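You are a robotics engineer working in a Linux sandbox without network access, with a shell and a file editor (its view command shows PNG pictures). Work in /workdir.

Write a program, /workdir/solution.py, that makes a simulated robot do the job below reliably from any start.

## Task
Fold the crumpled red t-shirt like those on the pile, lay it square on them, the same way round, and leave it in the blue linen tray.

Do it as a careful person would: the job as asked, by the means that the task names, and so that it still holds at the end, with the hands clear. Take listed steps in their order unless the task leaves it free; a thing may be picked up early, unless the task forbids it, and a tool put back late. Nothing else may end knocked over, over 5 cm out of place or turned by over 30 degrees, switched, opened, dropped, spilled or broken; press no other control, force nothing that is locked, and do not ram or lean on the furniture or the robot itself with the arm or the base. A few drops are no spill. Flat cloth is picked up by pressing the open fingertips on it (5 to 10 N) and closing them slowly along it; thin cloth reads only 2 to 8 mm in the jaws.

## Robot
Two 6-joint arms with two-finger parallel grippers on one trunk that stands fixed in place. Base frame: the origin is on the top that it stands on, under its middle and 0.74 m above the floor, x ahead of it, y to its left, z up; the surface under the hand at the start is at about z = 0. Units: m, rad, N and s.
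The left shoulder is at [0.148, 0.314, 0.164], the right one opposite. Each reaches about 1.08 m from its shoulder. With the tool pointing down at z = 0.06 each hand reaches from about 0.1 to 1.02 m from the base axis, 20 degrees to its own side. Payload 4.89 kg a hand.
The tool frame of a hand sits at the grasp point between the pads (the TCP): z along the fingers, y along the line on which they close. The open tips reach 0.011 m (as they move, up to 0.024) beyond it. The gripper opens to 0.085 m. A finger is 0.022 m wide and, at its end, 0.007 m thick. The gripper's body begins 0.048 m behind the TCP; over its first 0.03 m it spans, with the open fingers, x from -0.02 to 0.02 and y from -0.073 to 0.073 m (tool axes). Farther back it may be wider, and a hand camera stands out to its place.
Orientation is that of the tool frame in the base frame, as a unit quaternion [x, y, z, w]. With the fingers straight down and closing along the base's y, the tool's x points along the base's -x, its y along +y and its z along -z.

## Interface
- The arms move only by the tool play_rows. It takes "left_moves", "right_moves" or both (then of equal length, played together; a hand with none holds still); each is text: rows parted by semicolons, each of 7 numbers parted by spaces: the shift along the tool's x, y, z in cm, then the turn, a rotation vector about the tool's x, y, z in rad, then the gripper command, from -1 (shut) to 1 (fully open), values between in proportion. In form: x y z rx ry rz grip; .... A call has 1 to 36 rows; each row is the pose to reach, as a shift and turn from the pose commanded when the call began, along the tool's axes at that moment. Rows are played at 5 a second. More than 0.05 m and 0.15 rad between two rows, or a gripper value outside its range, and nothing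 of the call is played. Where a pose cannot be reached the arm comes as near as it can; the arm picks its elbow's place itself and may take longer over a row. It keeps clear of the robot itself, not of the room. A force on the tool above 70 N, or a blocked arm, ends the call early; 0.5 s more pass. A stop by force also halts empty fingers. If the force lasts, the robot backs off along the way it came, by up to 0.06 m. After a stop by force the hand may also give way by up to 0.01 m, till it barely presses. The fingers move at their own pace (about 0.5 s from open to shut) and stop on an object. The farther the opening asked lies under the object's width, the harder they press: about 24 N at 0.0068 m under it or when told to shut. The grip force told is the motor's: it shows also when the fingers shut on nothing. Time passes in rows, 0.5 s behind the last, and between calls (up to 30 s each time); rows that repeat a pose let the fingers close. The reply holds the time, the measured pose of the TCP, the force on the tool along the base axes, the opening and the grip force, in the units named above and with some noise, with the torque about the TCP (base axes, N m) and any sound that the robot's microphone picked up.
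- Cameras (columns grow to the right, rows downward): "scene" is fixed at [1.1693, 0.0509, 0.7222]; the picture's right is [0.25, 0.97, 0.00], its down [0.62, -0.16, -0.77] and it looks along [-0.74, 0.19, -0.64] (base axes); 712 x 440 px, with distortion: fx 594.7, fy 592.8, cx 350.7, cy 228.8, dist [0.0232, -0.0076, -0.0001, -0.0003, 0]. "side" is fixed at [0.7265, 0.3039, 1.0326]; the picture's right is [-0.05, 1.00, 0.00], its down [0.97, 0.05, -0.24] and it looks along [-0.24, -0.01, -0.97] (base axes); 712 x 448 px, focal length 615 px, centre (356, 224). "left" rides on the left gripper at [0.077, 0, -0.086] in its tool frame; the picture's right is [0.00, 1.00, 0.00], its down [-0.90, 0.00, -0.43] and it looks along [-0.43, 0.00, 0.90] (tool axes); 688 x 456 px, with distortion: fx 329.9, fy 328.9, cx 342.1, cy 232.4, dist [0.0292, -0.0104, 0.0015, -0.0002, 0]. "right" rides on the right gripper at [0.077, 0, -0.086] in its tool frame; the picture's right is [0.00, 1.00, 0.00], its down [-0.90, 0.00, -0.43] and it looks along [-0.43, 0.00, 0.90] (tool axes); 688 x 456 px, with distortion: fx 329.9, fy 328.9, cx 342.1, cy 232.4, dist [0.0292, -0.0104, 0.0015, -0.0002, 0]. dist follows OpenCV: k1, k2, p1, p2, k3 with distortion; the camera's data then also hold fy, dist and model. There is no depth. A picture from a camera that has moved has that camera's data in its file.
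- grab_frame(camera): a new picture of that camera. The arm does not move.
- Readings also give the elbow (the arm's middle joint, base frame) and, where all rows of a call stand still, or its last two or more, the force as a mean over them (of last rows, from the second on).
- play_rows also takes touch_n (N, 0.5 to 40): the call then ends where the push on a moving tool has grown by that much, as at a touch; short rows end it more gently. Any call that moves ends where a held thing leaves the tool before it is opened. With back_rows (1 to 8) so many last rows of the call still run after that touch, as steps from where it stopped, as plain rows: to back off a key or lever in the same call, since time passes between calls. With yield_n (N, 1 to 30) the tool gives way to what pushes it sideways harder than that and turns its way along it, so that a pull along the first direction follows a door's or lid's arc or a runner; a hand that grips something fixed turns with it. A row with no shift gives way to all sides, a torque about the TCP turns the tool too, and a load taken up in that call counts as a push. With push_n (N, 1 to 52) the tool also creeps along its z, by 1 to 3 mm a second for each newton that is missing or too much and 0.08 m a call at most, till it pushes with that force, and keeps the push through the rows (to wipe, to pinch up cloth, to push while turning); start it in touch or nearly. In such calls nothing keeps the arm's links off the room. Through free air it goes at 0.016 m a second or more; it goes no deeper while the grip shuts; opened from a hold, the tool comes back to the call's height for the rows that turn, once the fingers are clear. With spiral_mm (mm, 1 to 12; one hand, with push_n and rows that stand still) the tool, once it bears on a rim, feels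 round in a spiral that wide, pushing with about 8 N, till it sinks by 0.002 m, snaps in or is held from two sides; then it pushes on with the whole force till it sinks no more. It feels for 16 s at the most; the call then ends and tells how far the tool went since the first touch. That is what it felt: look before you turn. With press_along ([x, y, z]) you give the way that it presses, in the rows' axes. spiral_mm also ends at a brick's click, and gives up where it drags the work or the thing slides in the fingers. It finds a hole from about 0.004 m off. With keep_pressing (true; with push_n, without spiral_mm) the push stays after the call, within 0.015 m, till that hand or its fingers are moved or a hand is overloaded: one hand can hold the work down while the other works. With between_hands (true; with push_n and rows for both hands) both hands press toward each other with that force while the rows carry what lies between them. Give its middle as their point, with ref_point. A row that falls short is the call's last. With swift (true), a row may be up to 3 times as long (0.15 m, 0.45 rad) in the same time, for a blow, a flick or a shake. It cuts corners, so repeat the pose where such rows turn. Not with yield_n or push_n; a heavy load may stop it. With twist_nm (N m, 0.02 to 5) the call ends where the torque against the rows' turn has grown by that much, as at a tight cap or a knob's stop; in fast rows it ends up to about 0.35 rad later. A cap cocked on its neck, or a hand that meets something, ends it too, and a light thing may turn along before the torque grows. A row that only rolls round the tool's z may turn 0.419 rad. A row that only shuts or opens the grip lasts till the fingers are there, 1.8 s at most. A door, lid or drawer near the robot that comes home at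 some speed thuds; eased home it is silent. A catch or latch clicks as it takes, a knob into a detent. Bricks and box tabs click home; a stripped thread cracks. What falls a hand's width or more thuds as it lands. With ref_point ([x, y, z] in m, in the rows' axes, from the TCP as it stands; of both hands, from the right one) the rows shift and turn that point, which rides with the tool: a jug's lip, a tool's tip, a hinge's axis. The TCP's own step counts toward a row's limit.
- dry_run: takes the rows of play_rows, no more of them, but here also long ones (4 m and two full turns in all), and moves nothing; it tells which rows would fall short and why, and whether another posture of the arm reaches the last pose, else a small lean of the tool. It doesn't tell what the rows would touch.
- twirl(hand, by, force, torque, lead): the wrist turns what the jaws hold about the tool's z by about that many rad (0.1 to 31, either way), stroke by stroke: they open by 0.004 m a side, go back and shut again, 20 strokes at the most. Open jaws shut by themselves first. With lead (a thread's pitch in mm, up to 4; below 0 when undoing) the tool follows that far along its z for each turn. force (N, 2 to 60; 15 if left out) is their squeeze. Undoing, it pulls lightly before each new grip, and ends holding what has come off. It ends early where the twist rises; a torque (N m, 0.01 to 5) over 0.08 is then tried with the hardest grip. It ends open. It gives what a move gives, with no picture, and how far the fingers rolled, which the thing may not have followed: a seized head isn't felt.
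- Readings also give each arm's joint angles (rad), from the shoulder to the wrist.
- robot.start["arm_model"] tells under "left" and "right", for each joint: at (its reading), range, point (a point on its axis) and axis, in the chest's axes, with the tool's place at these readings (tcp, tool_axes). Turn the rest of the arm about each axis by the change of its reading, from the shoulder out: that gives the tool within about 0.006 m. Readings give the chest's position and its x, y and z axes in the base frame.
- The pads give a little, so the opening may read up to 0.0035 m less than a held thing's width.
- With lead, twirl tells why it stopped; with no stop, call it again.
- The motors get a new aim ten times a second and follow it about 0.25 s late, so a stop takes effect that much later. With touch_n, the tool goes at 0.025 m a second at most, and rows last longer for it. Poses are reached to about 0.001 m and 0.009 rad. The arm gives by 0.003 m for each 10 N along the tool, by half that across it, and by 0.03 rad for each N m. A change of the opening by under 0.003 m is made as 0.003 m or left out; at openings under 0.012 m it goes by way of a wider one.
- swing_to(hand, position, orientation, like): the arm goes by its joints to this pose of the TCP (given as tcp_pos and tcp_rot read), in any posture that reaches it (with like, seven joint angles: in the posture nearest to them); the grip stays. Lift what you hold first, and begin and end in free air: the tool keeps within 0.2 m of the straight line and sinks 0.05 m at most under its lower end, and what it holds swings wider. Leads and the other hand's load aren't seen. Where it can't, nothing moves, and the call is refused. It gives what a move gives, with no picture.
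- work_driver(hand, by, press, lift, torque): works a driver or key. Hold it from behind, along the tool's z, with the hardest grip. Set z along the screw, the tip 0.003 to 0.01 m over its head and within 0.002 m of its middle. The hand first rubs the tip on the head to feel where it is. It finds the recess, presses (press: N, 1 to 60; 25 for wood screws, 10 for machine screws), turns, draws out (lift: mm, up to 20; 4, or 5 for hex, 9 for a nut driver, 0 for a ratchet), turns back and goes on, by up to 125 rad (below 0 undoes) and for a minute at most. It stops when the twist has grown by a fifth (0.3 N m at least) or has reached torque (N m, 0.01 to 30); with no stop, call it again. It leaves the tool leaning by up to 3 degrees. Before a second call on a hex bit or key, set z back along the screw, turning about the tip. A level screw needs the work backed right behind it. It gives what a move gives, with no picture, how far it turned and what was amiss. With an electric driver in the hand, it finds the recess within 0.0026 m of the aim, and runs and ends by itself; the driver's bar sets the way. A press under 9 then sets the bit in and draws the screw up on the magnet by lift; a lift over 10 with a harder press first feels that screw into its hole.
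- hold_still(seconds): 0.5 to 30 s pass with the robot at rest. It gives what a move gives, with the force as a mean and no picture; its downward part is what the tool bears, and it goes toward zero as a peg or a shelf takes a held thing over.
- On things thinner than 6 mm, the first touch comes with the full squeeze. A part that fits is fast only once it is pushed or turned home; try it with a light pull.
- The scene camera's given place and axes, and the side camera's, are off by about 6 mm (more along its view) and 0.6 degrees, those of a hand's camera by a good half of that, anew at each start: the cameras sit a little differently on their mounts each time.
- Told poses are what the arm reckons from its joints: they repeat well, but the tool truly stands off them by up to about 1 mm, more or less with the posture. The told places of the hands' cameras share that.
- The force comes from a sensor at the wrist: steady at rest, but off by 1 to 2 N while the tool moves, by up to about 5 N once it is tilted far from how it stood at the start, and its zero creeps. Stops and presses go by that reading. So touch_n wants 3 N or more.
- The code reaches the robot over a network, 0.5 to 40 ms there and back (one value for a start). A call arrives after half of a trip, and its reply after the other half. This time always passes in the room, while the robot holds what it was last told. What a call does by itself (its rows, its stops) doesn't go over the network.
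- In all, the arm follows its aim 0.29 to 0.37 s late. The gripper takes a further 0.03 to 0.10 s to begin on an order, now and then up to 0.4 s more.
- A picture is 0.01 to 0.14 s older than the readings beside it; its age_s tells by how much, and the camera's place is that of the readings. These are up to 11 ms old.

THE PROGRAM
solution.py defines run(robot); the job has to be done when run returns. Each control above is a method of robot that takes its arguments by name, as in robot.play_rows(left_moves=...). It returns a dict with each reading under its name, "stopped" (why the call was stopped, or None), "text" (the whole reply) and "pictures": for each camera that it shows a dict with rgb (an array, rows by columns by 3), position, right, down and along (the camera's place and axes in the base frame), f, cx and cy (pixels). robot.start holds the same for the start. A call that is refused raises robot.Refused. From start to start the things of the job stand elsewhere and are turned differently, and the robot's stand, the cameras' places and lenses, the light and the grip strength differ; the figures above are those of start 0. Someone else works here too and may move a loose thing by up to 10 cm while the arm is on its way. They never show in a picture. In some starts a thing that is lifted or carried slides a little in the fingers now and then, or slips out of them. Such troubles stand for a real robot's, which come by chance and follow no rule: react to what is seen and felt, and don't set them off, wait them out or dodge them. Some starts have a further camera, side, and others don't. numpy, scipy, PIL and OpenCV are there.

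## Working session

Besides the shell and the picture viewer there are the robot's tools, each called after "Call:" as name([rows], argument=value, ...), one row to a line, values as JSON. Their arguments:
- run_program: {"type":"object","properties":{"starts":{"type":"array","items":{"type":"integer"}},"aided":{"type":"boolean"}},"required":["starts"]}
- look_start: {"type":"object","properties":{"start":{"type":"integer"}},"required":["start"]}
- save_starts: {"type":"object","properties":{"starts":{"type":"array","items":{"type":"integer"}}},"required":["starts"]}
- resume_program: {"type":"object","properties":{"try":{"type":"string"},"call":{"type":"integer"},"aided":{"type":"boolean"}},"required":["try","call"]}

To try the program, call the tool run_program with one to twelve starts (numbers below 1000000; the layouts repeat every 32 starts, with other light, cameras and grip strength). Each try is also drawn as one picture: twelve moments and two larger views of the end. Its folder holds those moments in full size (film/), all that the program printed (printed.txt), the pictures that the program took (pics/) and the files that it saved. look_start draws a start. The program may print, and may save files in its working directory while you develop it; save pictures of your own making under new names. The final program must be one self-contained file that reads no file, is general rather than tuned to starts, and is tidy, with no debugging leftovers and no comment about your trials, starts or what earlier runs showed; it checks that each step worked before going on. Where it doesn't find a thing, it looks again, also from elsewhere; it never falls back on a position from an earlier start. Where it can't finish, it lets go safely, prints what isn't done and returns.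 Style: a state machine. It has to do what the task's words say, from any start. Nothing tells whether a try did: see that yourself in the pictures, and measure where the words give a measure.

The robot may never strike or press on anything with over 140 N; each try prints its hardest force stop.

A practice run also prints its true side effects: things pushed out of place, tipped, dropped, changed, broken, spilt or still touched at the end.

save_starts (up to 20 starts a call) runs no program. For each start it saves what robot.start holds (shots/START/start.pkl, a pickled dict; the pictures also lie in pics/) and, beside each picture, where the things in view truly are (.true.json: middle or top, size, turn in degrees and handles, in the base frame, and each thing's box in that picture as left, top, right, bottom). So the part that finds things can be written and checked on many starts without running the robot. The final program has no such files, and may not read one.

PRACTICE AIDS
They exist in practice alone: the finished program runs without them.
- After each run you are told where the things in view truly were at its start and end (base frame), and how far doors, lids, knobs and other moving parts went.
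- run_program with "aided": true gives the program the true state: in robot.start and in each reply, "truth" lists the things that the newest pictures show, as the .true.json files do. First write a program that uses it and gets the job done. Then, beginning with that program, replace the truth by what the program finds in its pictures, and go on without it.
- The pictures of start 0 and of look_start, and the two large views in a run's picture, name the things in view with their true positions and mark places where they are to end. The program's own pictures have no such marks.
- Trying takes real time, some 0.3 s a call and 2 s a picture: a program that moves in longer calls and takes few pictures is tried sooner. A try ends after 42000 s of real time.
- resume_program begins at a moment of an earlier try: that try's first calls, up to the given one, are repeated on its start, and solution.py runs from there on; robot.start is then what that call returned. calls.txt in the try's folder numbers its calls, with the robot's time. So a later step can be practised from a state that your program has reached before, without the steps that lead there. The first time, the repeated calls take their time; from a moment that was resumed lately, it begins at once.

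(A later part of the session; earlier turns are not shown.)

```bash
cd /workdir; cat src/b_eyes.py
```

```text
# ---------------------------------------------------------------- seeing

CELL = 0.0025
CORNER = np.array([-0.4, -0.85])
GRID = CORNER + CELL * np.stack(np.meshgrid(np.arange(620), np.arange(760), indexing="ij"), -1).astype(np.float32)
FINGER = np.array([[x, y, z] for x in (-0.017, 0.017)
                   for y, z in [(0.038, 0.016), (0.06, 0.016), (0.03, -0.05), (0.09, -0.025), (0.09, -0.05)]])


def project(picture, points):
    offset = points - np.float32(picture["position"])
    x, y, depth = (offset @ np.float32(picture[axis]) for axis in ("right", "down", "along"))
    x, y = x / np.maximum(depth, 1e-3), y / np.maximum(depth, 1e-3)
    k1, k2, p1, p2, k3 = np.float32(picture.get("dist", [0] * 5))
    r2 = np.minimum(x * x + y * y, 3)
    gain = 1 + r2 * (k1 + r2 * (k2 + r2 * k3))
    x, y = (x * gain + np.clip(2 * p1 * x * y + p2 * (r2 + 2 * x * x), -0.1, 0.1),
            y * gain + np.clip(2 * p2 * x * y + p1 * (r2 + 2 * y * y), -0.1, 0.1))
    return np.stack([picture["f"] * x + picture["cx"], picture.get("fy", picture["f"]) * y + picture["cy"]], -1), depth


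def sample(image, points, blank=0):
    """Values of a map of the table at points."""
    cells = ((np.asarray(points) - CORNER) / CELL).astype(np.float32)
    rows = cells.reshape(-1, cells.shape[-2] if cells.ndim > 1 else 1, 2)
    values = cv2.remap(image.astype(np.float32, copy=False), rows[..., 1], rows[..., 0], cv2.INTER_LINEAR,
                       borderValue=blank)
    return values.reshape(cells.shape[:-1])


def disc(radius):
    size = 2 * round(radius / CELL) + 1
    return cv2.getStructuringElement(cv2.MORPH_ELLIPSE, (size, size))


def morph(mask, operation, radius):
    return cv2.morphologyEx(mask.astype(np.uint8), operation, disc(radius)) > 0


def distance_to(mask):
    return cv2.distanceTransform((~mask).astype(np.uint8), cv2.DIST_L2, 5) * CELL


def signed_distance(outline):
    """A map of how far inside an outline each place is."""
    mask = np.zeros(GRID.shape[:2], np.uint8)
    cv2.fillPoly(mask, [((outline - CORNER) / CELL)[:, ::-1].round().astype(np.int32)], 1)
    return distance_to(mask == 0) - distance_to(mask > 0)


def largest(mask):
    """The largest patch of a mask, with its holes filled."""
    patch = np.zeros(mask.shape, np.uint8)
    rings, _ = cv2.findContours(mask.astype(np.uint8), cv2.RETR_EXTERNAL, cv2.CHAIN_APPROX_NONE)
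    if rings:
        cv2.drawContours(patch, [max(rings, key=cv2.contourArea)], 0, 1, -1)
    return patch > 0


def area(mask):
    return mask.sum() * CELL ** 2


def box(half):
    return np.array([[1, 1], [-1, 1], [-1, -1], [1, -1]]) * half


def inner_points(outline, step):
    """A lattice of points that fills an outline."""
    low, high = outline.min(0), outline.max(0)
    counts = np.ceil((high - low) / step)
    axes = [a + (np.arange(n) + 0.5) / n * (b - a) for a, b, n in zip(low, high, counts)]
    ring = outline.astype(np.float32)
    return np.array([p for p in itertools.product(*axes) if cv2.pointPolygonTest(ring, p, False) > 0])


def fit(points, evidence, guesses, blur=0.006):
    """The frame, at or near one of the guesses, in which the points gather the most evidence."""
    coarse, fine = (cv2.GaussianBlur(evidence.astype(np.float32), (0, 0), width / CELL) for width in (0.02, blur))

    def descend(image, start, reach):
        return minimize(lambda p: -sample(image, Frame(p[:2], p[2]).world(points)).mean(), start, method="Nelder-Mead",
                        options=dict(initial_simplex=start + reach * np.diag([1, 1, 3, 0])[:, :3],
                                     xatol=reach / 30, fatol=1, maxfev=150))

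    rough = sorted((descend(coarse, np.r_[g.origin, g.angle], 0.04) for g in guesses), key=lambda r: r.fun)
    best = min((descend(fine, r.x, 0.012) for r in rough[:3]), key=lambda r: r.fun)
    return Frame(best.x[:2], best.x[2])


class View:
    """A hand camera's picture in colours relative to the table's, and the part that the robot leaves clear."""

    def __init__(self, picture, hand, arms):
        self.picture = picture
        rgb = cv2.GaussianBlur(picture["rgb"].astype(np.float32), (0, 0), 0.7)
        clear = np.ones(rgb.shape[:2], np.uint8)
        for arm in HANDS:
            spheres = arm_shape(arm, arms.pose[arm][None])[0][0][:-10 if arm == hand else None]
            pixels, depth = project(picture, spheres)
            for (u, v), z, radius in zip(pixels, depth, RADII):
                if z > 0.07:
                    stretch = math.hypot(picture["f"], u - picture["cx"], v - picture["cy"])
                    if stretch < 2.2 * picture["f"]:
                        cv2.circle(clear, (int(u), int(v)), int(stretch * (radius + 0.012) / z), 0, -1)
        turn = attitude(arms.pose[hand][None])[0]
        for side in (1, -1):
            corners = arms.point(hand) + turn.apply(FINGER * [1, side, 1] - FINGERTIP * UP)
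            cv2.fillConvexPoly(clear, cv2.convexHull(project(picture, corners)[0].astype(np.int32)), 0)
        pixels = rgb[clear > 0][::7]
        low, high = np.percentile(pixels.min(1), [80, 95])
        white = pixels[(pixels.min(1) >= low) & (pixels.min(1) <= high)].mean(0)
        self.layers = np.dstack([rgb / white, clear]).astype(np.float32)

    def from_above(self, height):
        pixels, depth = project(self.picture, np.dstack([GRID, np.full(GRID.shape[:2], height, np.float32)]))
        layers = cv2.remap(self.layers, pixels.astype(np.float32), None, cv2.INTER_LINEAR)
        return layers[..., :3], (layers[..., 3] > 0.99) & (depth > 0.05)


class Plan:
    """What some views show of a level plane, as maps."""

    def __init__(self, views, height):
        shape = GRID.shape[:2]
        self.seen, self.blue, self.yellow, unlike = (np.zeros(shape, bool) for _ in range(4))
        self.light = np.zeros(shape, np.float32)
        for view in views:
            colour, clear = view.from_above(height)
            r, g, b = np.moveaxis(colour, -1, 0)
            self.seen |= clear
            self.blue |= clear & (b - r > 0.35 * b + 0.03) & (b > 1.2 * g)
            self.yellow |= clear & (r - b > 0.4 * r + 0.1) & (g > 0.68 * r)
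            unlike |= clear & (r - (g + b) / 2 < 0.22 * r + 0.015)
            self.light = np.maximum(self.light, colour.min(-1) * clear)
        self.red = morph(self.seen & ~unlike, cv2.MORPH_OPEN, 0.003)
        self.yellow = morph(self.yellow, cv2.MORPH_OPEN, 0.005)


def find_tray(views):
    """The tray's frame: blue along its rim, red inside and nothing of either around it."""
    plan = Plan(views, TRAY_RIM)
    rim = plan.blue & (distance_to(plan.red) < 0.04) & (distance_to(plan.light > 0.6) < 0.04)
    patch = largest(morph(rim, cv2.MORPH_DILATE, 0.04)) & rim
    if area(patch) < 0.003:
        raise Trouble("the tray is not in sight")
    pile = largest(plan.red & (distance_to(patch) < 0.18))
    evidence = 2.0 * plan.blue + 0.3 * plan.red - (plan.seen & ~plan.blue & ~pile)
    guesses = [Frame(GRID[mask].mean(0), angle) for mask in (patch, pile) for angle in np.arange(4) * PI / 4]
    tray = fit(inner_points(box(TRAY_HALF), 0.008), evidence, guesses, 0.004)
    return tray, sample(plan.seen, tray.world(inner_points(box(TRAY_HALF + 0.02), 0.02))).mean()


def find_pile(views, tray):
    """The frame of the pile's top shirt, whose x points away from the collar."""
    plan = Plan(views, PILE_TOP)
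    top = largest(plan.red & (outside_box(tray.local(GRID), TRAY_HALF) < 0.02))
    points = inner_points(PILE_OUTLINE, 0.006)
    return fit(points, 2.0 * top - plan.seen, [tray, Frame(tray.origin, tray.angle + PI)], 0.004)


def find_table(views, tray):
    """The table's frame and half size, from the straight lines where its pale top ends."""
    plan = Plan(views, 0.0)
    light = cv2.GaussianBlur(plan.light, (0, 0), 1.5)
    slope = np.dstack(np.gradient(light))
    plain = morph(plan.seen & ~plan.red & ~plan.blue, cv2.MORPH_ERODE, 0.012)
    edge = plain & (length(slope) > 0.022) & (light > 0.5) & (outside_box(tray.local(GRID), TRAY_HALF) > 0.005)
    points, outward, weight = GRID[edge], bearing(-slope[edge]), length(slope[edge])
    pale = GRID[largest(morph(light > 0.65, cv2.MORPH_OPEN, 0.02))]
    best = (-1,)
    for angle in tray.angle + np.arange(-0.3, 0.3, 0.01):
        score, limits = 0, []
        for normal in angle + np.arange(4) * PI / 2:
            facing = np.abs(wrap(outward - normal)) < 0.35
            least = max(tray.origin @ unit(normal) + 0.14, *(base[:2] @ unit(normal) + 0.04 for base in BASES.values()))
            votes, bins = np.histogram(points[facing] @ unit(normal), np.arange(least, 1.2, 0.004),
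                                       weights=weight[facing])
            votes = np.convolve(votes, [1, 2, 1], "same")
            score += votes.max()
            limits.append(bins[votes.argmax()] + 0.002 if votes.max() > 15 else None)
        best = max(best, (score, angle, limits))
    _, angle, limits = best
    far, left, near, right = (limit or np.percentile(pale @ unit(angle + k * PI / 2), 99.5)
                              for k, limit in enumerate(limits))
    return Frame([0, 0], angle).moved([(far - near) / 2, (left - right) / 2]), np.array([far + near, left + right]) / 2


# The flat shirt: x from the hem toward the collar, y to the left of that.
HALF_OUTLINE = np.array([(0, 0.242), (0.412, 0.242), (0.405, 0.29), (0.53, 0.355), (0.618, 0.2), (0.675, 0.073),
                         (0.662, 0.03)])
OUTLINE = np.vstack([HALF_OUTLINE, HALF_OUTLINE[::-1] * [1, -1]])
BODY = inner_points(OUTLINE, 0.01)
INSIDE = signed_distance(OUTLINE)
SHIRT_LENGTH = OUTLINE[:, 0].max()
PILE_OUTLINE = np.vstack([box(PILE_HALF)[[3, 0]],
                          [(-0.148, 0.143), (-0.186, 0.073), (-0.173, 0), (-0.186, -0.073), (-0.148, -0.143)]])
# The hem's corners and the sleeves' tips, by kind and side: the place and the way that it points.
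CORNERS = {(kind, side): (np.array([x, side * y]), side * way) for side in (1, -1)
           for kind, x, y, way in [("hem", 0.0, 0.242, 0.75 * PI), ("sleeve", 0.53, 0.355, 0.45 * PI)]}
PRINT = np.array([0.488, 0.0])
INSET = 0.02


def grasp_place(corner):
    place, way = CORNERS[corner]
    return place - INSET * unit(way)


class Cloth:
    """The loose shirt as it lies on the table."""

    def __init__(self, views, room):
        plan = Plan(views, 0.006)
        self.bare = (room.on_table(GRID) > 0.005) & (room.off_tray(GRID) > 0.01)
        self.known = plan.seen & self.bare
        red = morph((plan.red | plan.yellow) & (room.on_table(GRID) > -0.02) & (room.off_tray(GRID) > 0.01),
                    cv2.MORPH_CLOSE, 0.003)
        self.mask = largest(red)
        self.area = area(self.mask)
        if self.area < 0.004:
            raise Trouble("the shirt is not in sight")
        self.face_up = area(plan.yellow & self.mask) > 0.001
        self.centre = GRID[self.mask].mean(0)
        self.clear = self.known & ~self.mask
        self.hidden = area(morph(self.mask, cv2.MORPH_DILATE, 0.01) & self.bare & ~plan.seen)
        rim = self.mask & ~morph(self.mask, cv2.MORPH_ERODE, CELL) & (distance_to(self.clear) < 0.006)
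        self.rim = GRID[rim].astype(float)
        self.evidence = 1.0 * self.mask - self.clear

    def match(self, outline, angles):
        """The frame in which an outline covers the cloth best, and their intersection over union."""
        points = inner_points(outline, 0.01)
        middle = points.mean(0)
        frame = fit(points - middle, self.evidence, [Frame(self.centre, angle) for angle in angles]).moved(-middle)
        size = cv2.contourArea(outline.astype(np.float32))
        both, bare = (sample(mask, frame.world(points)).mean() * size for mask in (self.mask, self.clear))
        return frame, both / (area(self.mask & self.known) + bare)

    def shortfall(self, frame, points):
        """How far the cloth stays from the farthest of some points that it should cover."""
        places = frame.world(points)
        return (sample(distance_to(self.mask), places) * (sample(self.known, places) > 0.5)).max()

    def doubled(self, ends):
        """Fits a shirt that is doubled along a line near the ends that it was held by.

        Returns the intersection over union and that line's frame, on the flat shirt and on the table.
        """
        line = Frame(ends.mean(0), bearing(ends[1] - ends[0]))
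        line = Frame(line.origin, line.angle + PI * (line.local(self.centre)[1] < 0))
        points = GRID[::5, ::5][(self.mask | self.clear & (distance_to(self.mask) < 0.2))[::5, ::5]]
        mask = sample(self.mask, points) > 0.5

        def frames(held, change):
            return (Frame(held.world([0, change[0]]), held.angle + change[1]),
                    Frame(line.world(change[2:4]), line.angle + change[4]))

        def misfit(change, held):
            held, fold = frames(held, change)
            local = fold.local(points)
            depth = np.maximum(*(sample(INSIDE, held.world(local * [1, flip]), -1) for flip in (1, -1)))
            cover = np.clip(0.5 + np.minimum(depth, local[:, 1]) / 0.03, 0, 1)
            return 3 * np.sum((change * [1, 0.3, 1, 0.5, 0.3]) ** 2) - cover[mask].sum() / (mask.sum() + cover[~mask].sum())

        start, span = np.array([0, 0, 0, -0.03, 0]), length(ends[1] - ends[0])
        holds = [Frame((p + q) / 2, bearing(q - p)) for p, q in itertools.permutations(inner_ring(), 2)
                 if p[1] > 0 and abs(length(q - p) - span) < 0.035]
        simplex = start + np.diag([0.03, 0.08, 0.03, 0.03, 0.08, 0])[:, :5]
        fits = [(minimize(misfit, start, (held,), "Nelder-Mead", options=dict(initial_simplex=simplex, maxfev=150)), held)
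                for held in sorted(holds, key=lambda held: misfit(start, held))[:8]]
        if not fits:
            return 0, None, None
        best, held = min(fits, key=lambda pair: pair[0].fun)
        return (-best.fun, *frames(held, best.x))

    def as_laid(self, ends):
        """Places for the fingers on the corners that lie open after the shirt was laid down doubled."""
        likeness, held, fold = self.doubled(ends)
        if likeness < 0.78:
            return {}
        mirror = int(np.sign(held.local(PRINT)[1]))
        grasps = {}
        for (kind, side), (place, way) in CORNERS.items():
            x, y = held.local(place)
            point = fold.world([x, abs(y)])
            if length(ends - point).min() < 0.1:
                end = ends[length(ends - point).argmin()]
                grasps[kind, side * mirror] = self.grasp_near(end, bearing(end - ends.mean(0)), 0.09)
            elif sample(INSIDE, held.world([x, -y]), -1) < -0.01:
                grasps[kind, side * mirror] = self.grasp_near(point, fold.angle + np.sign(y) * (way - held.angle))
        return grasps

    def grasp_near(self, place, way, radius=0.06):
        """A place for the fingers just inside the cloth's point that sticks out that way near a place."""
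        near = self.rim[length(self.rim - place) < radius]
        if not len(near):
            return None
        tip = near[((near - place) @ unit(way) - 0.25 * length(near - place)).argmax()]
        inward = GRID[self.mask & (length(GRID - tip) < 0.04)].mean(0) - tip
        return tip + INSET * inward / length(inward)

    def tips(self):
        """Points of the outline with the way that they point, those that stick out the most first."""
        core = morph(self.mask, cv2.MORPH_OPEN, 0.0225)
        height = sample(distance_to(core if core.any() else self.mask), self.rim)
        found = []
        for k in np.argsort(-height):
            if all(length(self.rim[k] - place) > 0.06 for place, _ in found):
                inward = GRID[self.mask & (length(GRID - self.rim[k]) < 0.04)].mean(0) - self.rim[k]
                found.append((self.rim[k], bearing(-inward)))
            if len(found) == 6:
                break
        return found

    def edge(self, frame, start, way):
        """How far the cloth goes from a point of a frame along a direction of it, over a strip some centimetres wide."""
        along = np.arange(0, 0.5, CELL / 2)
        across = np.array([-way[1], way[0]]) * np.linspace(-0.015, 0.015, 5)[:, None, None]
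        inside = sample(self.mask, frame.world(np.add(start, along[:, None] * way + across))) > 0.5
        return np.median(along[inside.argmin(1)])


def inner_ring():
    """Places just inside the outline where fingers may have held the shirt."""
    ring = [a + (b - a) * k / n for a, b in zip(OUTLINE, np.roll(OUTLINE, -1, 0))
            for n in [math.ceil(length(b - a) / 0.035)] for k in range(n)]
    return [p - INSET * unit(bearing(p - BODY.mean(0))) for p in ring]
```

```bash
cd /workdir; sed -n 1,380p src/c_job.py
```

```text
# ---------------------------------------------------------------- where to work

SIDE_FOLD = PILE_HALF[1]
CROSS_FOLD = SHIRT_LENGTH - 2 * PILE_HALF[0]
DIAGONAL = 0.7
HOVER = 0.1
FAST, CARRY, SLOW = 0.55, 0.33, 0.15
HANG_PLACE = np.array([0.48, 0.0])
CAMERA = np.array([0.077, 0, -0.086 - FINGERTIP])
PLACES = Frame(*(lambda x, y, angle: (np.c_[x.ravel(), y.ravel()], angle.ravel()))(
    *np.meshgrid(np.arange(0.1, 0.85, 0.025), np.arange(-0.45, 0.55, 0.025), np.arange(-18, 18) * PI / 18)))

# How the held shirt comes to lie: the two held points, the way that the hands draw it and what it covers.
Layout = namedtuple("Layout", "ends way cover")


def ramp(value, easy, limit):
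    share = (value - easy) / (limit - easy)
    return np.where(share > 1, np.inf, np.clip(share, 0, 1) ** 2)


def reach_effort(hand, point, height=0.0):
    """A rough cost of having a hand at a place."""
    own, other = (length(point - BASES[h][:2]) for h in (hand, OTHER[hand]))
    return (ramp(np.hypot(own, max(height - 0.16, 0)), 0.84, 1.02) + ramp(own, 0.34, 0.24)
            + ramp(other, 0.33, 0.2) + ramp(length(point), 0.25, 0.13))


def effort(left, right, height=0.0):
    """A rough cost of having both hands at places."""
    crossed = np.abs(wrap(bearing(left - right) - bearing((left + right) / 2 + [0.3, 0]) - PI / 2))
    return reach_effort("left", left, height) + reach_effort("right", right, height) + ramp(crossed, 0.7, 2.2)


def either_way(*pairs):
    """The cost of taking both hands through pairs of places, whichever hand takes which."""
    return np.minimum(sum(effort(a, b) for a, b in pairs), sum(effort(b, a) for a, b in pairs))


def mirrored(point, axis, at):
    point = np.array(point, float)
    point[axis] = 2 * at - point[axis]
    return point


def folded_outline(side, hem):
    """The outline with one side folded in, from the collar to a line across the body."""
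    rest = OUTLINE[5:] * [1, side]
    rest[-1, 0] = hem
    return np.vstack([[(hem, side * SIDE_FOLD), (0.643, side * SIDE_FOLD)], rest])


def half_folded(side):
    """Points on the outline of the shirt with one side folded in and the hem brought up."""
    return np.array([(CROSS_FOLD, 0.143), (CROSS_FOLD, -0.05), (CROSS_FOLD, -0.242), (0.53, -0.355), (0.5, 0.143)]) * [1, side]


def hem_places(side):
    return np.array([[INSET, side * (SIDE_FOLD - INSET)], [INSET, -side * 0.2]])


def edge_places(side):
    return np.array([[0.59, side * (SIDE_FOLD - 0.012)], [CROSS_FOLD + 0.018, side * (SIDE_FOLD - 0.012)]])


def fold_effort(shirt, side, room, dock):
    """A rough cost of folding a shirt that lies flat on its face, beginning with one side."""
    flap = [grasp_place((kind, side)) for kind in ("hem", "sleeve")]
    over = [mirrored(p, 1, side * SIDE_FOLD) for p in flap]
    hem, edge = hem_places(side), edge_places(side)
    raised = [mirrored(p, 0, CROSS_FOLD) for p in hem]
    flap, over, hem, raised, edge = ([shirt.world(p) for p in pair] for pair in (flap, over, hem, raised, edge))
    cost = either_way(flap, over) + either_way(hem, raised) + (side > 0)
    for point in flap + hem + edge:
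        cost = cost + 2 * ramp(room.free(point), 0.08, 0.015)
    for point in [(SHIRT_LENGTH, 0.07), (SHIRT_LENGTH, -0.07), (0.64, -side * SIDE_FOLD)]:
        cost = cost + 2 * ramp(room.free(shirt.world(point)), 0.06, 0.0)
    for point in half_folded(side):
        cost = cost + 2 * ramp(outside_box(dock.local(shirt.world(point)), TRAY_HALF), 0.07, 0.0)
    return cost + effort(**dict(zip(drape_hands(dock), edge)))


def drape_effort(dock):
    """A rough cost of having the hands over both ends of the pile's far side."""
    ends = dock.world([[-0.1, 0.18], [0.17, 0.18]])
    return sum(reach_effort(hand, end, 0.33) for hand, end in zip(drape_hands(dock), ends))


def drape_hands(dock):
    """The hands that carry the collar's end and the fold's end of the shirt to the pile."""
    return HANDS if dock.x[1] < -0.35 else HANDS[::-1]


def depth_of(layout):
    return -(layout.cover @ unit(layout.way)).min() + min(end @ unit(layout.way) for end in layout.ends.values())


def placements(layout, room, goal):
    """Frames in which the shirt could be laid out, with their costs, the best first."""
    middle = layout.cover.mean(0)
    frames = PLACES.moved(-middle)
    ends = {hand: frames.world(end) for hand, end in layout.ends.items()}
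    cost = effort(**ends) + sum(ramp(room.free(end), 0.06, 0.02) for end in ends.values())
    keep = cost < np.inf
    frames, cost = Frame(frames.origin[keep], frames.angle[keep]), cost[keep]
    way, depth = unit(layout.way), depth_of(layout)
    base = min(end @ way for end in layout.ends.values())
    cost += effort(**{hand: frames.world(end - (end @ way - base + depth + 0.05) * way)
                      for hand, end in layout.ends.items()}, height=depth + 0.08) + goal(frames)
    keep = cost < np.inf
    frames, cost = Frame(frames.origin[keep], frames.angle[keep]), cost[keep]
    points = frames.world(layout.cover[::len(layout.cover) // 70, None])
    off, astray = (room.on_table(points) < 0).mean(0), (room.free(points) < 0).mean(0)
    cost += 3 * ramp(off, 0, 0.3) + 3 * ramp(astray - off, 0, 0.1) + 5 * off + 30 * (astray - off)
    return [(cost[k], Frame(frames.origin[k], frames.angle[k])) for k in np.argsort(cost)[:40] if cost[k] < np.inf]


def trail_lines(hand, room):
    """Frames along whose x a hand could trail the shirt, whose far end comes to lie a little past their origin."""
    start, end = PLACES.world([-0.08, 0]), PLACES.world([0.7, 0])
    cost = reach_effort(hand, start, 0.82) + ramp(room.on_table(start), 0.08, -0.03) + ramp(-end[:, 0], -0.35, -0.15)
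    cost += ramp(room.on_table(end), 0.05, -0.25) + 2 * ramp(room.off_tray(PLACES.world([0.45, 0])), 0.12, 0)
    for x in (0.02, 0.3):
        cost += effort(**{hand: end, OTHER[hand]: PLACES.world([x, 0])}) / 2
    for x in (-0.02, 0.14, 0.3):
        cost += 2 * ramp(room.free(PLACES.world([x, 0])), 0.15, 0.04)
    for x in (0.4, 0.55, 0.7):
        cost += ramp(off_robot(PLACES.world([x, 0])), 0.22, 0.1)
    return [Frame(PLACES.origin[k], PLACES.angle[k]) for k in np.argsort(cost)[:30:2] if cost[k] < np.inf]


def flat_layout(corners):
    """The layout of a shirt that is held by both corners of its hem, or by those of one side."""
    (_, side), (_, other) = corners.values()
    return Layout({hand: grasp_place(corner) for hand, corner in corners.items()},
                  side * PI / 2 if side == other else PI, BODY)


def rough_layouts(span):
    """The layouts of a shirt that is held by any two points."""
    depth = np.interp(span, [0.5, 0.72], [0.62, 0.47])
    cover = inner_points(np.array([[0, span / 2], [0, -span / 2], [-depth, -0.17], [-depth, 0.17]]), 0.02)
    return [Layout({"left": np.array([0, order * span / 2]), "right": np.array([0, -order * span / 2])}, 0.0, cover)
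            for order in (1, -1)]


def pair_step(speed, left, right, grip=SHUT, leans=ANY_LEAN, pause=0.0):
    """A step of both hands, which head along the line between them."""
    yaw = wrap(bearing(np.subtract(left, right)), PI / 2)
    return Step(speed, {"left": Aim(left, yaw, grip, leans), "right": Aim(right, yaw, grip, leans)}, pause)


def lifted(points, height):
    return {hand: np.array([*point[:2], height]) for hand, point in points.items()}


def descent(points, height=0.003):
    """Steps that bring the half open fingers of both hands down on two places."""
    return [pair_step(speed, **lifted(points, z), grip=AJAR, leans=BOTH_TIPS_DOWN)
            for speed, z in [(FAST, height + HOVER), (0.25, height + 0.025), (0.08, height)]]


def spaced(middle, angle, span, height):
    return lifted({"left": middle + unit(angle) * span / 2, "right": middle - unit(angle) * span / 2}, height)


def swing(points, target, heights):
    """Steps that carry two held points to a target in a turn about their middle."""
    (a, u), (b, v) = (((p["left"] + p["right"])[:2] / 2, (p["left"] - p["right"])[:2]) for p in (points, target))
    start, end = wrap(bearing(u), PI / 2), wrap(bearing(v), PI / 2)
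    return [pair_step(CARRY, **spaced(a + (b - a) * share, start + (end - start) * share,
                                      length(u) + (length(v) - length(u)) * share, height))
            for share, height in heights]


def lay_steps(points, layout, frame):
    """Steps that take the hanging shirt out, let it down and draw it flat."""
    way, depth = unit(layout.way), depth_of(layout)
    base = min(end @ way for end in layout.ends.values())
    middle = sum(layout.ends.values()) / 2
    steps = []
    for back, height, slope, slack, speed in [(depth + 0.05, depth + 0.04, PI / 2, 0, CARRY),
                                              (0.88 * depth, 0.66 * depth, 1.0, 0, CARRY),
                                              (0.42 * depth, 0.29 * depth, 0.5, 0, 0.38),
                                              (0.06, 0.035, 0.1, 0, 0.3), (0, 0.008, 0, 0.015, SLOW)]:
        ends = {}
        for hand, end in layout.ends.items():
            lead = end @ way - base
            place = end + (middle - end) * slack + (lead * (math.cos(slope) - 1) - back) * way
            ends[hand] = np.array([*frame.world(place), height + lead * math.sin(slope)])
        if not steps:
            steps = swing(points, ends, [(share, depth + 0.06) for share in (0.02, 0.33, 0.66)])
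        steps.append(pair_step(speed, **ends, pause=0.4 * (slope == PI / 2)))
    return steps


def arc_steps(points, targets, rise, height):
    """Steps that turn two pinched points over to their targets in low arcs."""
    steps = []
    for angle in np.linspace(0, PI, 7)[1:]:
        ends = {hand: np.array([*(p + (targets[hand] - p) * (1 - math.cos(angle)) / 2),
                                height + rise * length(targets[hand] - p) * math.sin(angle)])
                for hand, p in points.items()}
        steps.append(pair_step(SLOW if angle > 3 else 0.28, **ends))
    return steps


def drape_steps(points, collar_hand, side, pile, beyond):
    """Steps that lift the half folded shirt by its folded side and let it down on the pile in a zigzag.

    beyond tells how much farther the shirt goes past the collar's hand than past the other one.
    """
    span = length(points["left"] - points["right"])
    order = 1 if collar_hand == "right" else -1

    def over(across, height):
        return spaced(pile.world([beyond / 2, -side * across]), pile.angle + (order < 0) * PI, span + 0.01,
                      PILE_TOP + height)

    steps = swing(points, over(-0.08, 0.52), [(0.05, 0.2), (0.15, 0.45), (0.4, 0.57), (0.7, 0.57)])
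    for speed, across, height, pause in [(CARRY, -0.08, 0.52, 1.0), (0.2, 0.18, 0.29, 0.2), (0.2, 0.02, 0.18, 0),
                                         (0.2, -0.09, 0.07, 0), (0.1, -0.125, 0.022, 0)]:
        steps.append(pair_step(speed, **over(across, height), pause=pause))
    return steps


def push_ways(tray, axis, distance):
    """Ways to set the open fingertips beside the tray and push it along one of its axes.

    On its left the hand leans over the tray, as the counter overhangs there.
    """
    way = np.eye(2)[axis] * np.sign(distance)
    lean, slant, aside = (0.35, 0.24, 0.02) if way[1] < 0 else (-0.12, -0.1, 0)
    side = Frame(tray.world([aside, 0] - way * (TRAY_HALF[axis] + 0.011)), tray.angle + bearing(way))
    low = 0.002 + 0.011 * abs(math.sin(lean))

    def at(speed, ahead, height, turn):
        place = side.world([ahead + slant * height - 0.011 * math.sin(lean), 0])
        aim = Aim([*place, height - 0.011], side.angle + turn, OPEN, np.array([[-lean * math.cos(turn), 0]]))
        return Step(speed, {"left": aim})

    end = abs(distance)
    return [([at(FAST, -0.008, 0.19, turn), at(0.25, -0.008, 0.075, turn)], [at(0.1, -0.008, low, turn)],
             [at(0.1, end, low, turn), at(0.1, end - 0.02, low + 0.004, turn), at(0.3, end - 0.03, 0.19, turn)])
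            for turn in (0, PI)]


def camera_aim(place, target, yaw):
    """The aim that puts a hand's camera at a place, with a target in the part of its picture that is clear."""
    offset = Frame(place[:2], yaw).local(target)
    lean = math.atan2(length(offset), place[2]) * unit(bearing(offset)) + [-0.22, 0]
    point = place - attitude(np.array([[0, 0, 0, yaw, *lean]])).apply(CAMERA)[0]
    return Aim(point, yaw, OPEN, lean[None])


def rest_aim(hand):
    return Aim(BASES[hand] + [0.34, 0, 0.26], 0.0, OPEN)


# ---------------------------------------------------------------- the job

class Job:
    """The state machine: each state does one step and returns the next state."""

    def __init__(self, robot):
        self.robot = robot
        fixed = [p["position"] for name, p in robot.start["pictures"].items() if name not in HANDS]
        self.room = Room(fixed)
        self.arms = Arms(robot, self.room)
        self.home = self.dock = self.parking = self.pile = None
        self.cloth = self.shirt = self.side = self.laid = None
        self.expected = HANG_PLACE
        self.holds = []
        self.misses = 0

    # ------------------------------------------------------------ looking

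    def look(self, targets, height, keep=()):
        """Views from above some targets, one for each hand named; the other hand rests or keeps still."""
        for pull, drop, turn in itertools.product((0, 0.08, 0.16, 0.26), (0, 0.07), (PI / 2, 2.3, 0.5)):
            aims = {hand: rest_aim(hand) for hand in HANDS if hand not in keep}
            for hand, target in targets.items():
                outward = target - BASES[hand][:2]
                place = target - unit(bearing(outward)) * pull * np.sign(length(outward) - 0.4)
                aims[hand] = camera_aim(np.array([*place, height - drop]), target, turn * np.sign(BASES[hand][1]))
            try:
                self.arms.go(Step(FAST, aims), period=2 * PI)
            except NoWay:
                continue
            return [View(self.robot.grab_frame(camera=hand)["pictures"][hand], hand, self.arms) for hand in targets]
        raise NoWay("there is no place to look from")

    def look_around(self, centre, height=0.68, spread=0.17):
        centre = np.clip(centre, [0.3, -0.25], [0.7, 0.3])
        return self.look({"left": centre + [0, spread], "right": centre - [0, spread]}, height)

    def see_cloth(self, height=0.68, spread=0.17):
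        """Looks where the shirt is expected, and again from above what shows of it if that is not all."""
        views = self.look_around(self.expected, height, spread)
        for centre in ([0.35, 0.2], [0.6, -0.15], None):
            try:
                self.cloth = Cloth(views, self.room)
                if self.cloth.hidden < 0.0005 or centre is None:
                    break
                centre = (self.cloth.centre + centre) / 2
            except Trouble:
                if centre is None:
                    raise
            views += self.look_around(centre)
        self.expected = self.cloth.centre
        return self.cloth

    def see_tray(self):
        """Finds the tray and its pile from straight above."""
        for height in (0.62, 0.7, 0.55):
            views = self.look({"left": self.room.tray.origin}, height)
            tray, seen = find_tray(views)
            self.room.tray = Frame(tray.origin, wrap(2 * tray.angle, 2 * self.room.tray.angle) / 2)
            if seen > 0.95:
                break
        return views

    # ------------------------------------------------------------ handling

    def first_way(self, ways, **options):
        """The cheapest of some ways to make a move, each given as legs of steps."""
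        best = (np.inf,)
        for legs in ways:
            try:
                cost, planned = self.arms.plan(*legs, **options)
            except NoWay:
                continue
            if cost < best[0]:
                best = cost, planned
        if len(best) == 1:
            raise NoWay("the arms cannot make the move")
        return best[1]

    def plan_turn(self, places, targets, rise, height):
        """The legs that bring the hands to two places and then fold these over to two targets."""
        if min(self.room.free(place) for place in places) < 0.003:
            raise NoWay("a place to pinch is not on the bare table")
        ways = [(descent(dict(zip(order, places))),
                 arc_steps(dict(zip(order, places)), dict(zip(order, targets)), rise, height))
                for order in (HANDS, HANDS[::-1])]
        return self.first_way(ways, twists=(0, -0.6, 0.6, PI / 2))

    def plan_side_fold(self, side):
        places = [self.corners[kind, side] for kind in ("hem", "sleeve")]
        if any(place is None for place in places):
            raise NoWay("a corner of that side does not show")
        targets = [self.shirt.world(mirrored(self.shirt.local(p), 1, side * SIDE_FOLD)) for p in places]
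        return self.plan_turn(places, targets, 0.27, 0.012)

    def plan_cross_fold(self, places, fold):
        targets = [mirrored(place, 0, fold) for place in places]
        return self.plan_turn(self.shirt.world(places), self.shirt.world(targets), 0.3, 0.018)

    def plan_drape(self, grasps, side, pile, beyond):
        order = drape_hands(self.dock)
        points = dict(zip(order, grasps))
        return self.first_way([(descent(points, 0.008), drape_steps(points, order[0], side, pile, beyond))],
                              twists=(0, -0.5, 0.5))

    def can_fold(self, side):
        """Whether the arms can do all the folding where the shirt lies now."""
        tray = self.room.tray
        if outside_box(self.dock.local(self.shirt.world(half_folded(side))), TRAY_HALF).min() < 0:
            return False
        try:
            self.plan_side_fold(side)
            self.plan_cross_fold(hem_places(side), CROSS_FOLD)
            self.room.tray = self.dock
            self.plan_drape(self.shirt.world(edge_places(side)), side, self.dock, 0.067)
        except NoWay:
            return False
        finally:
            self.room.tray = tray
```

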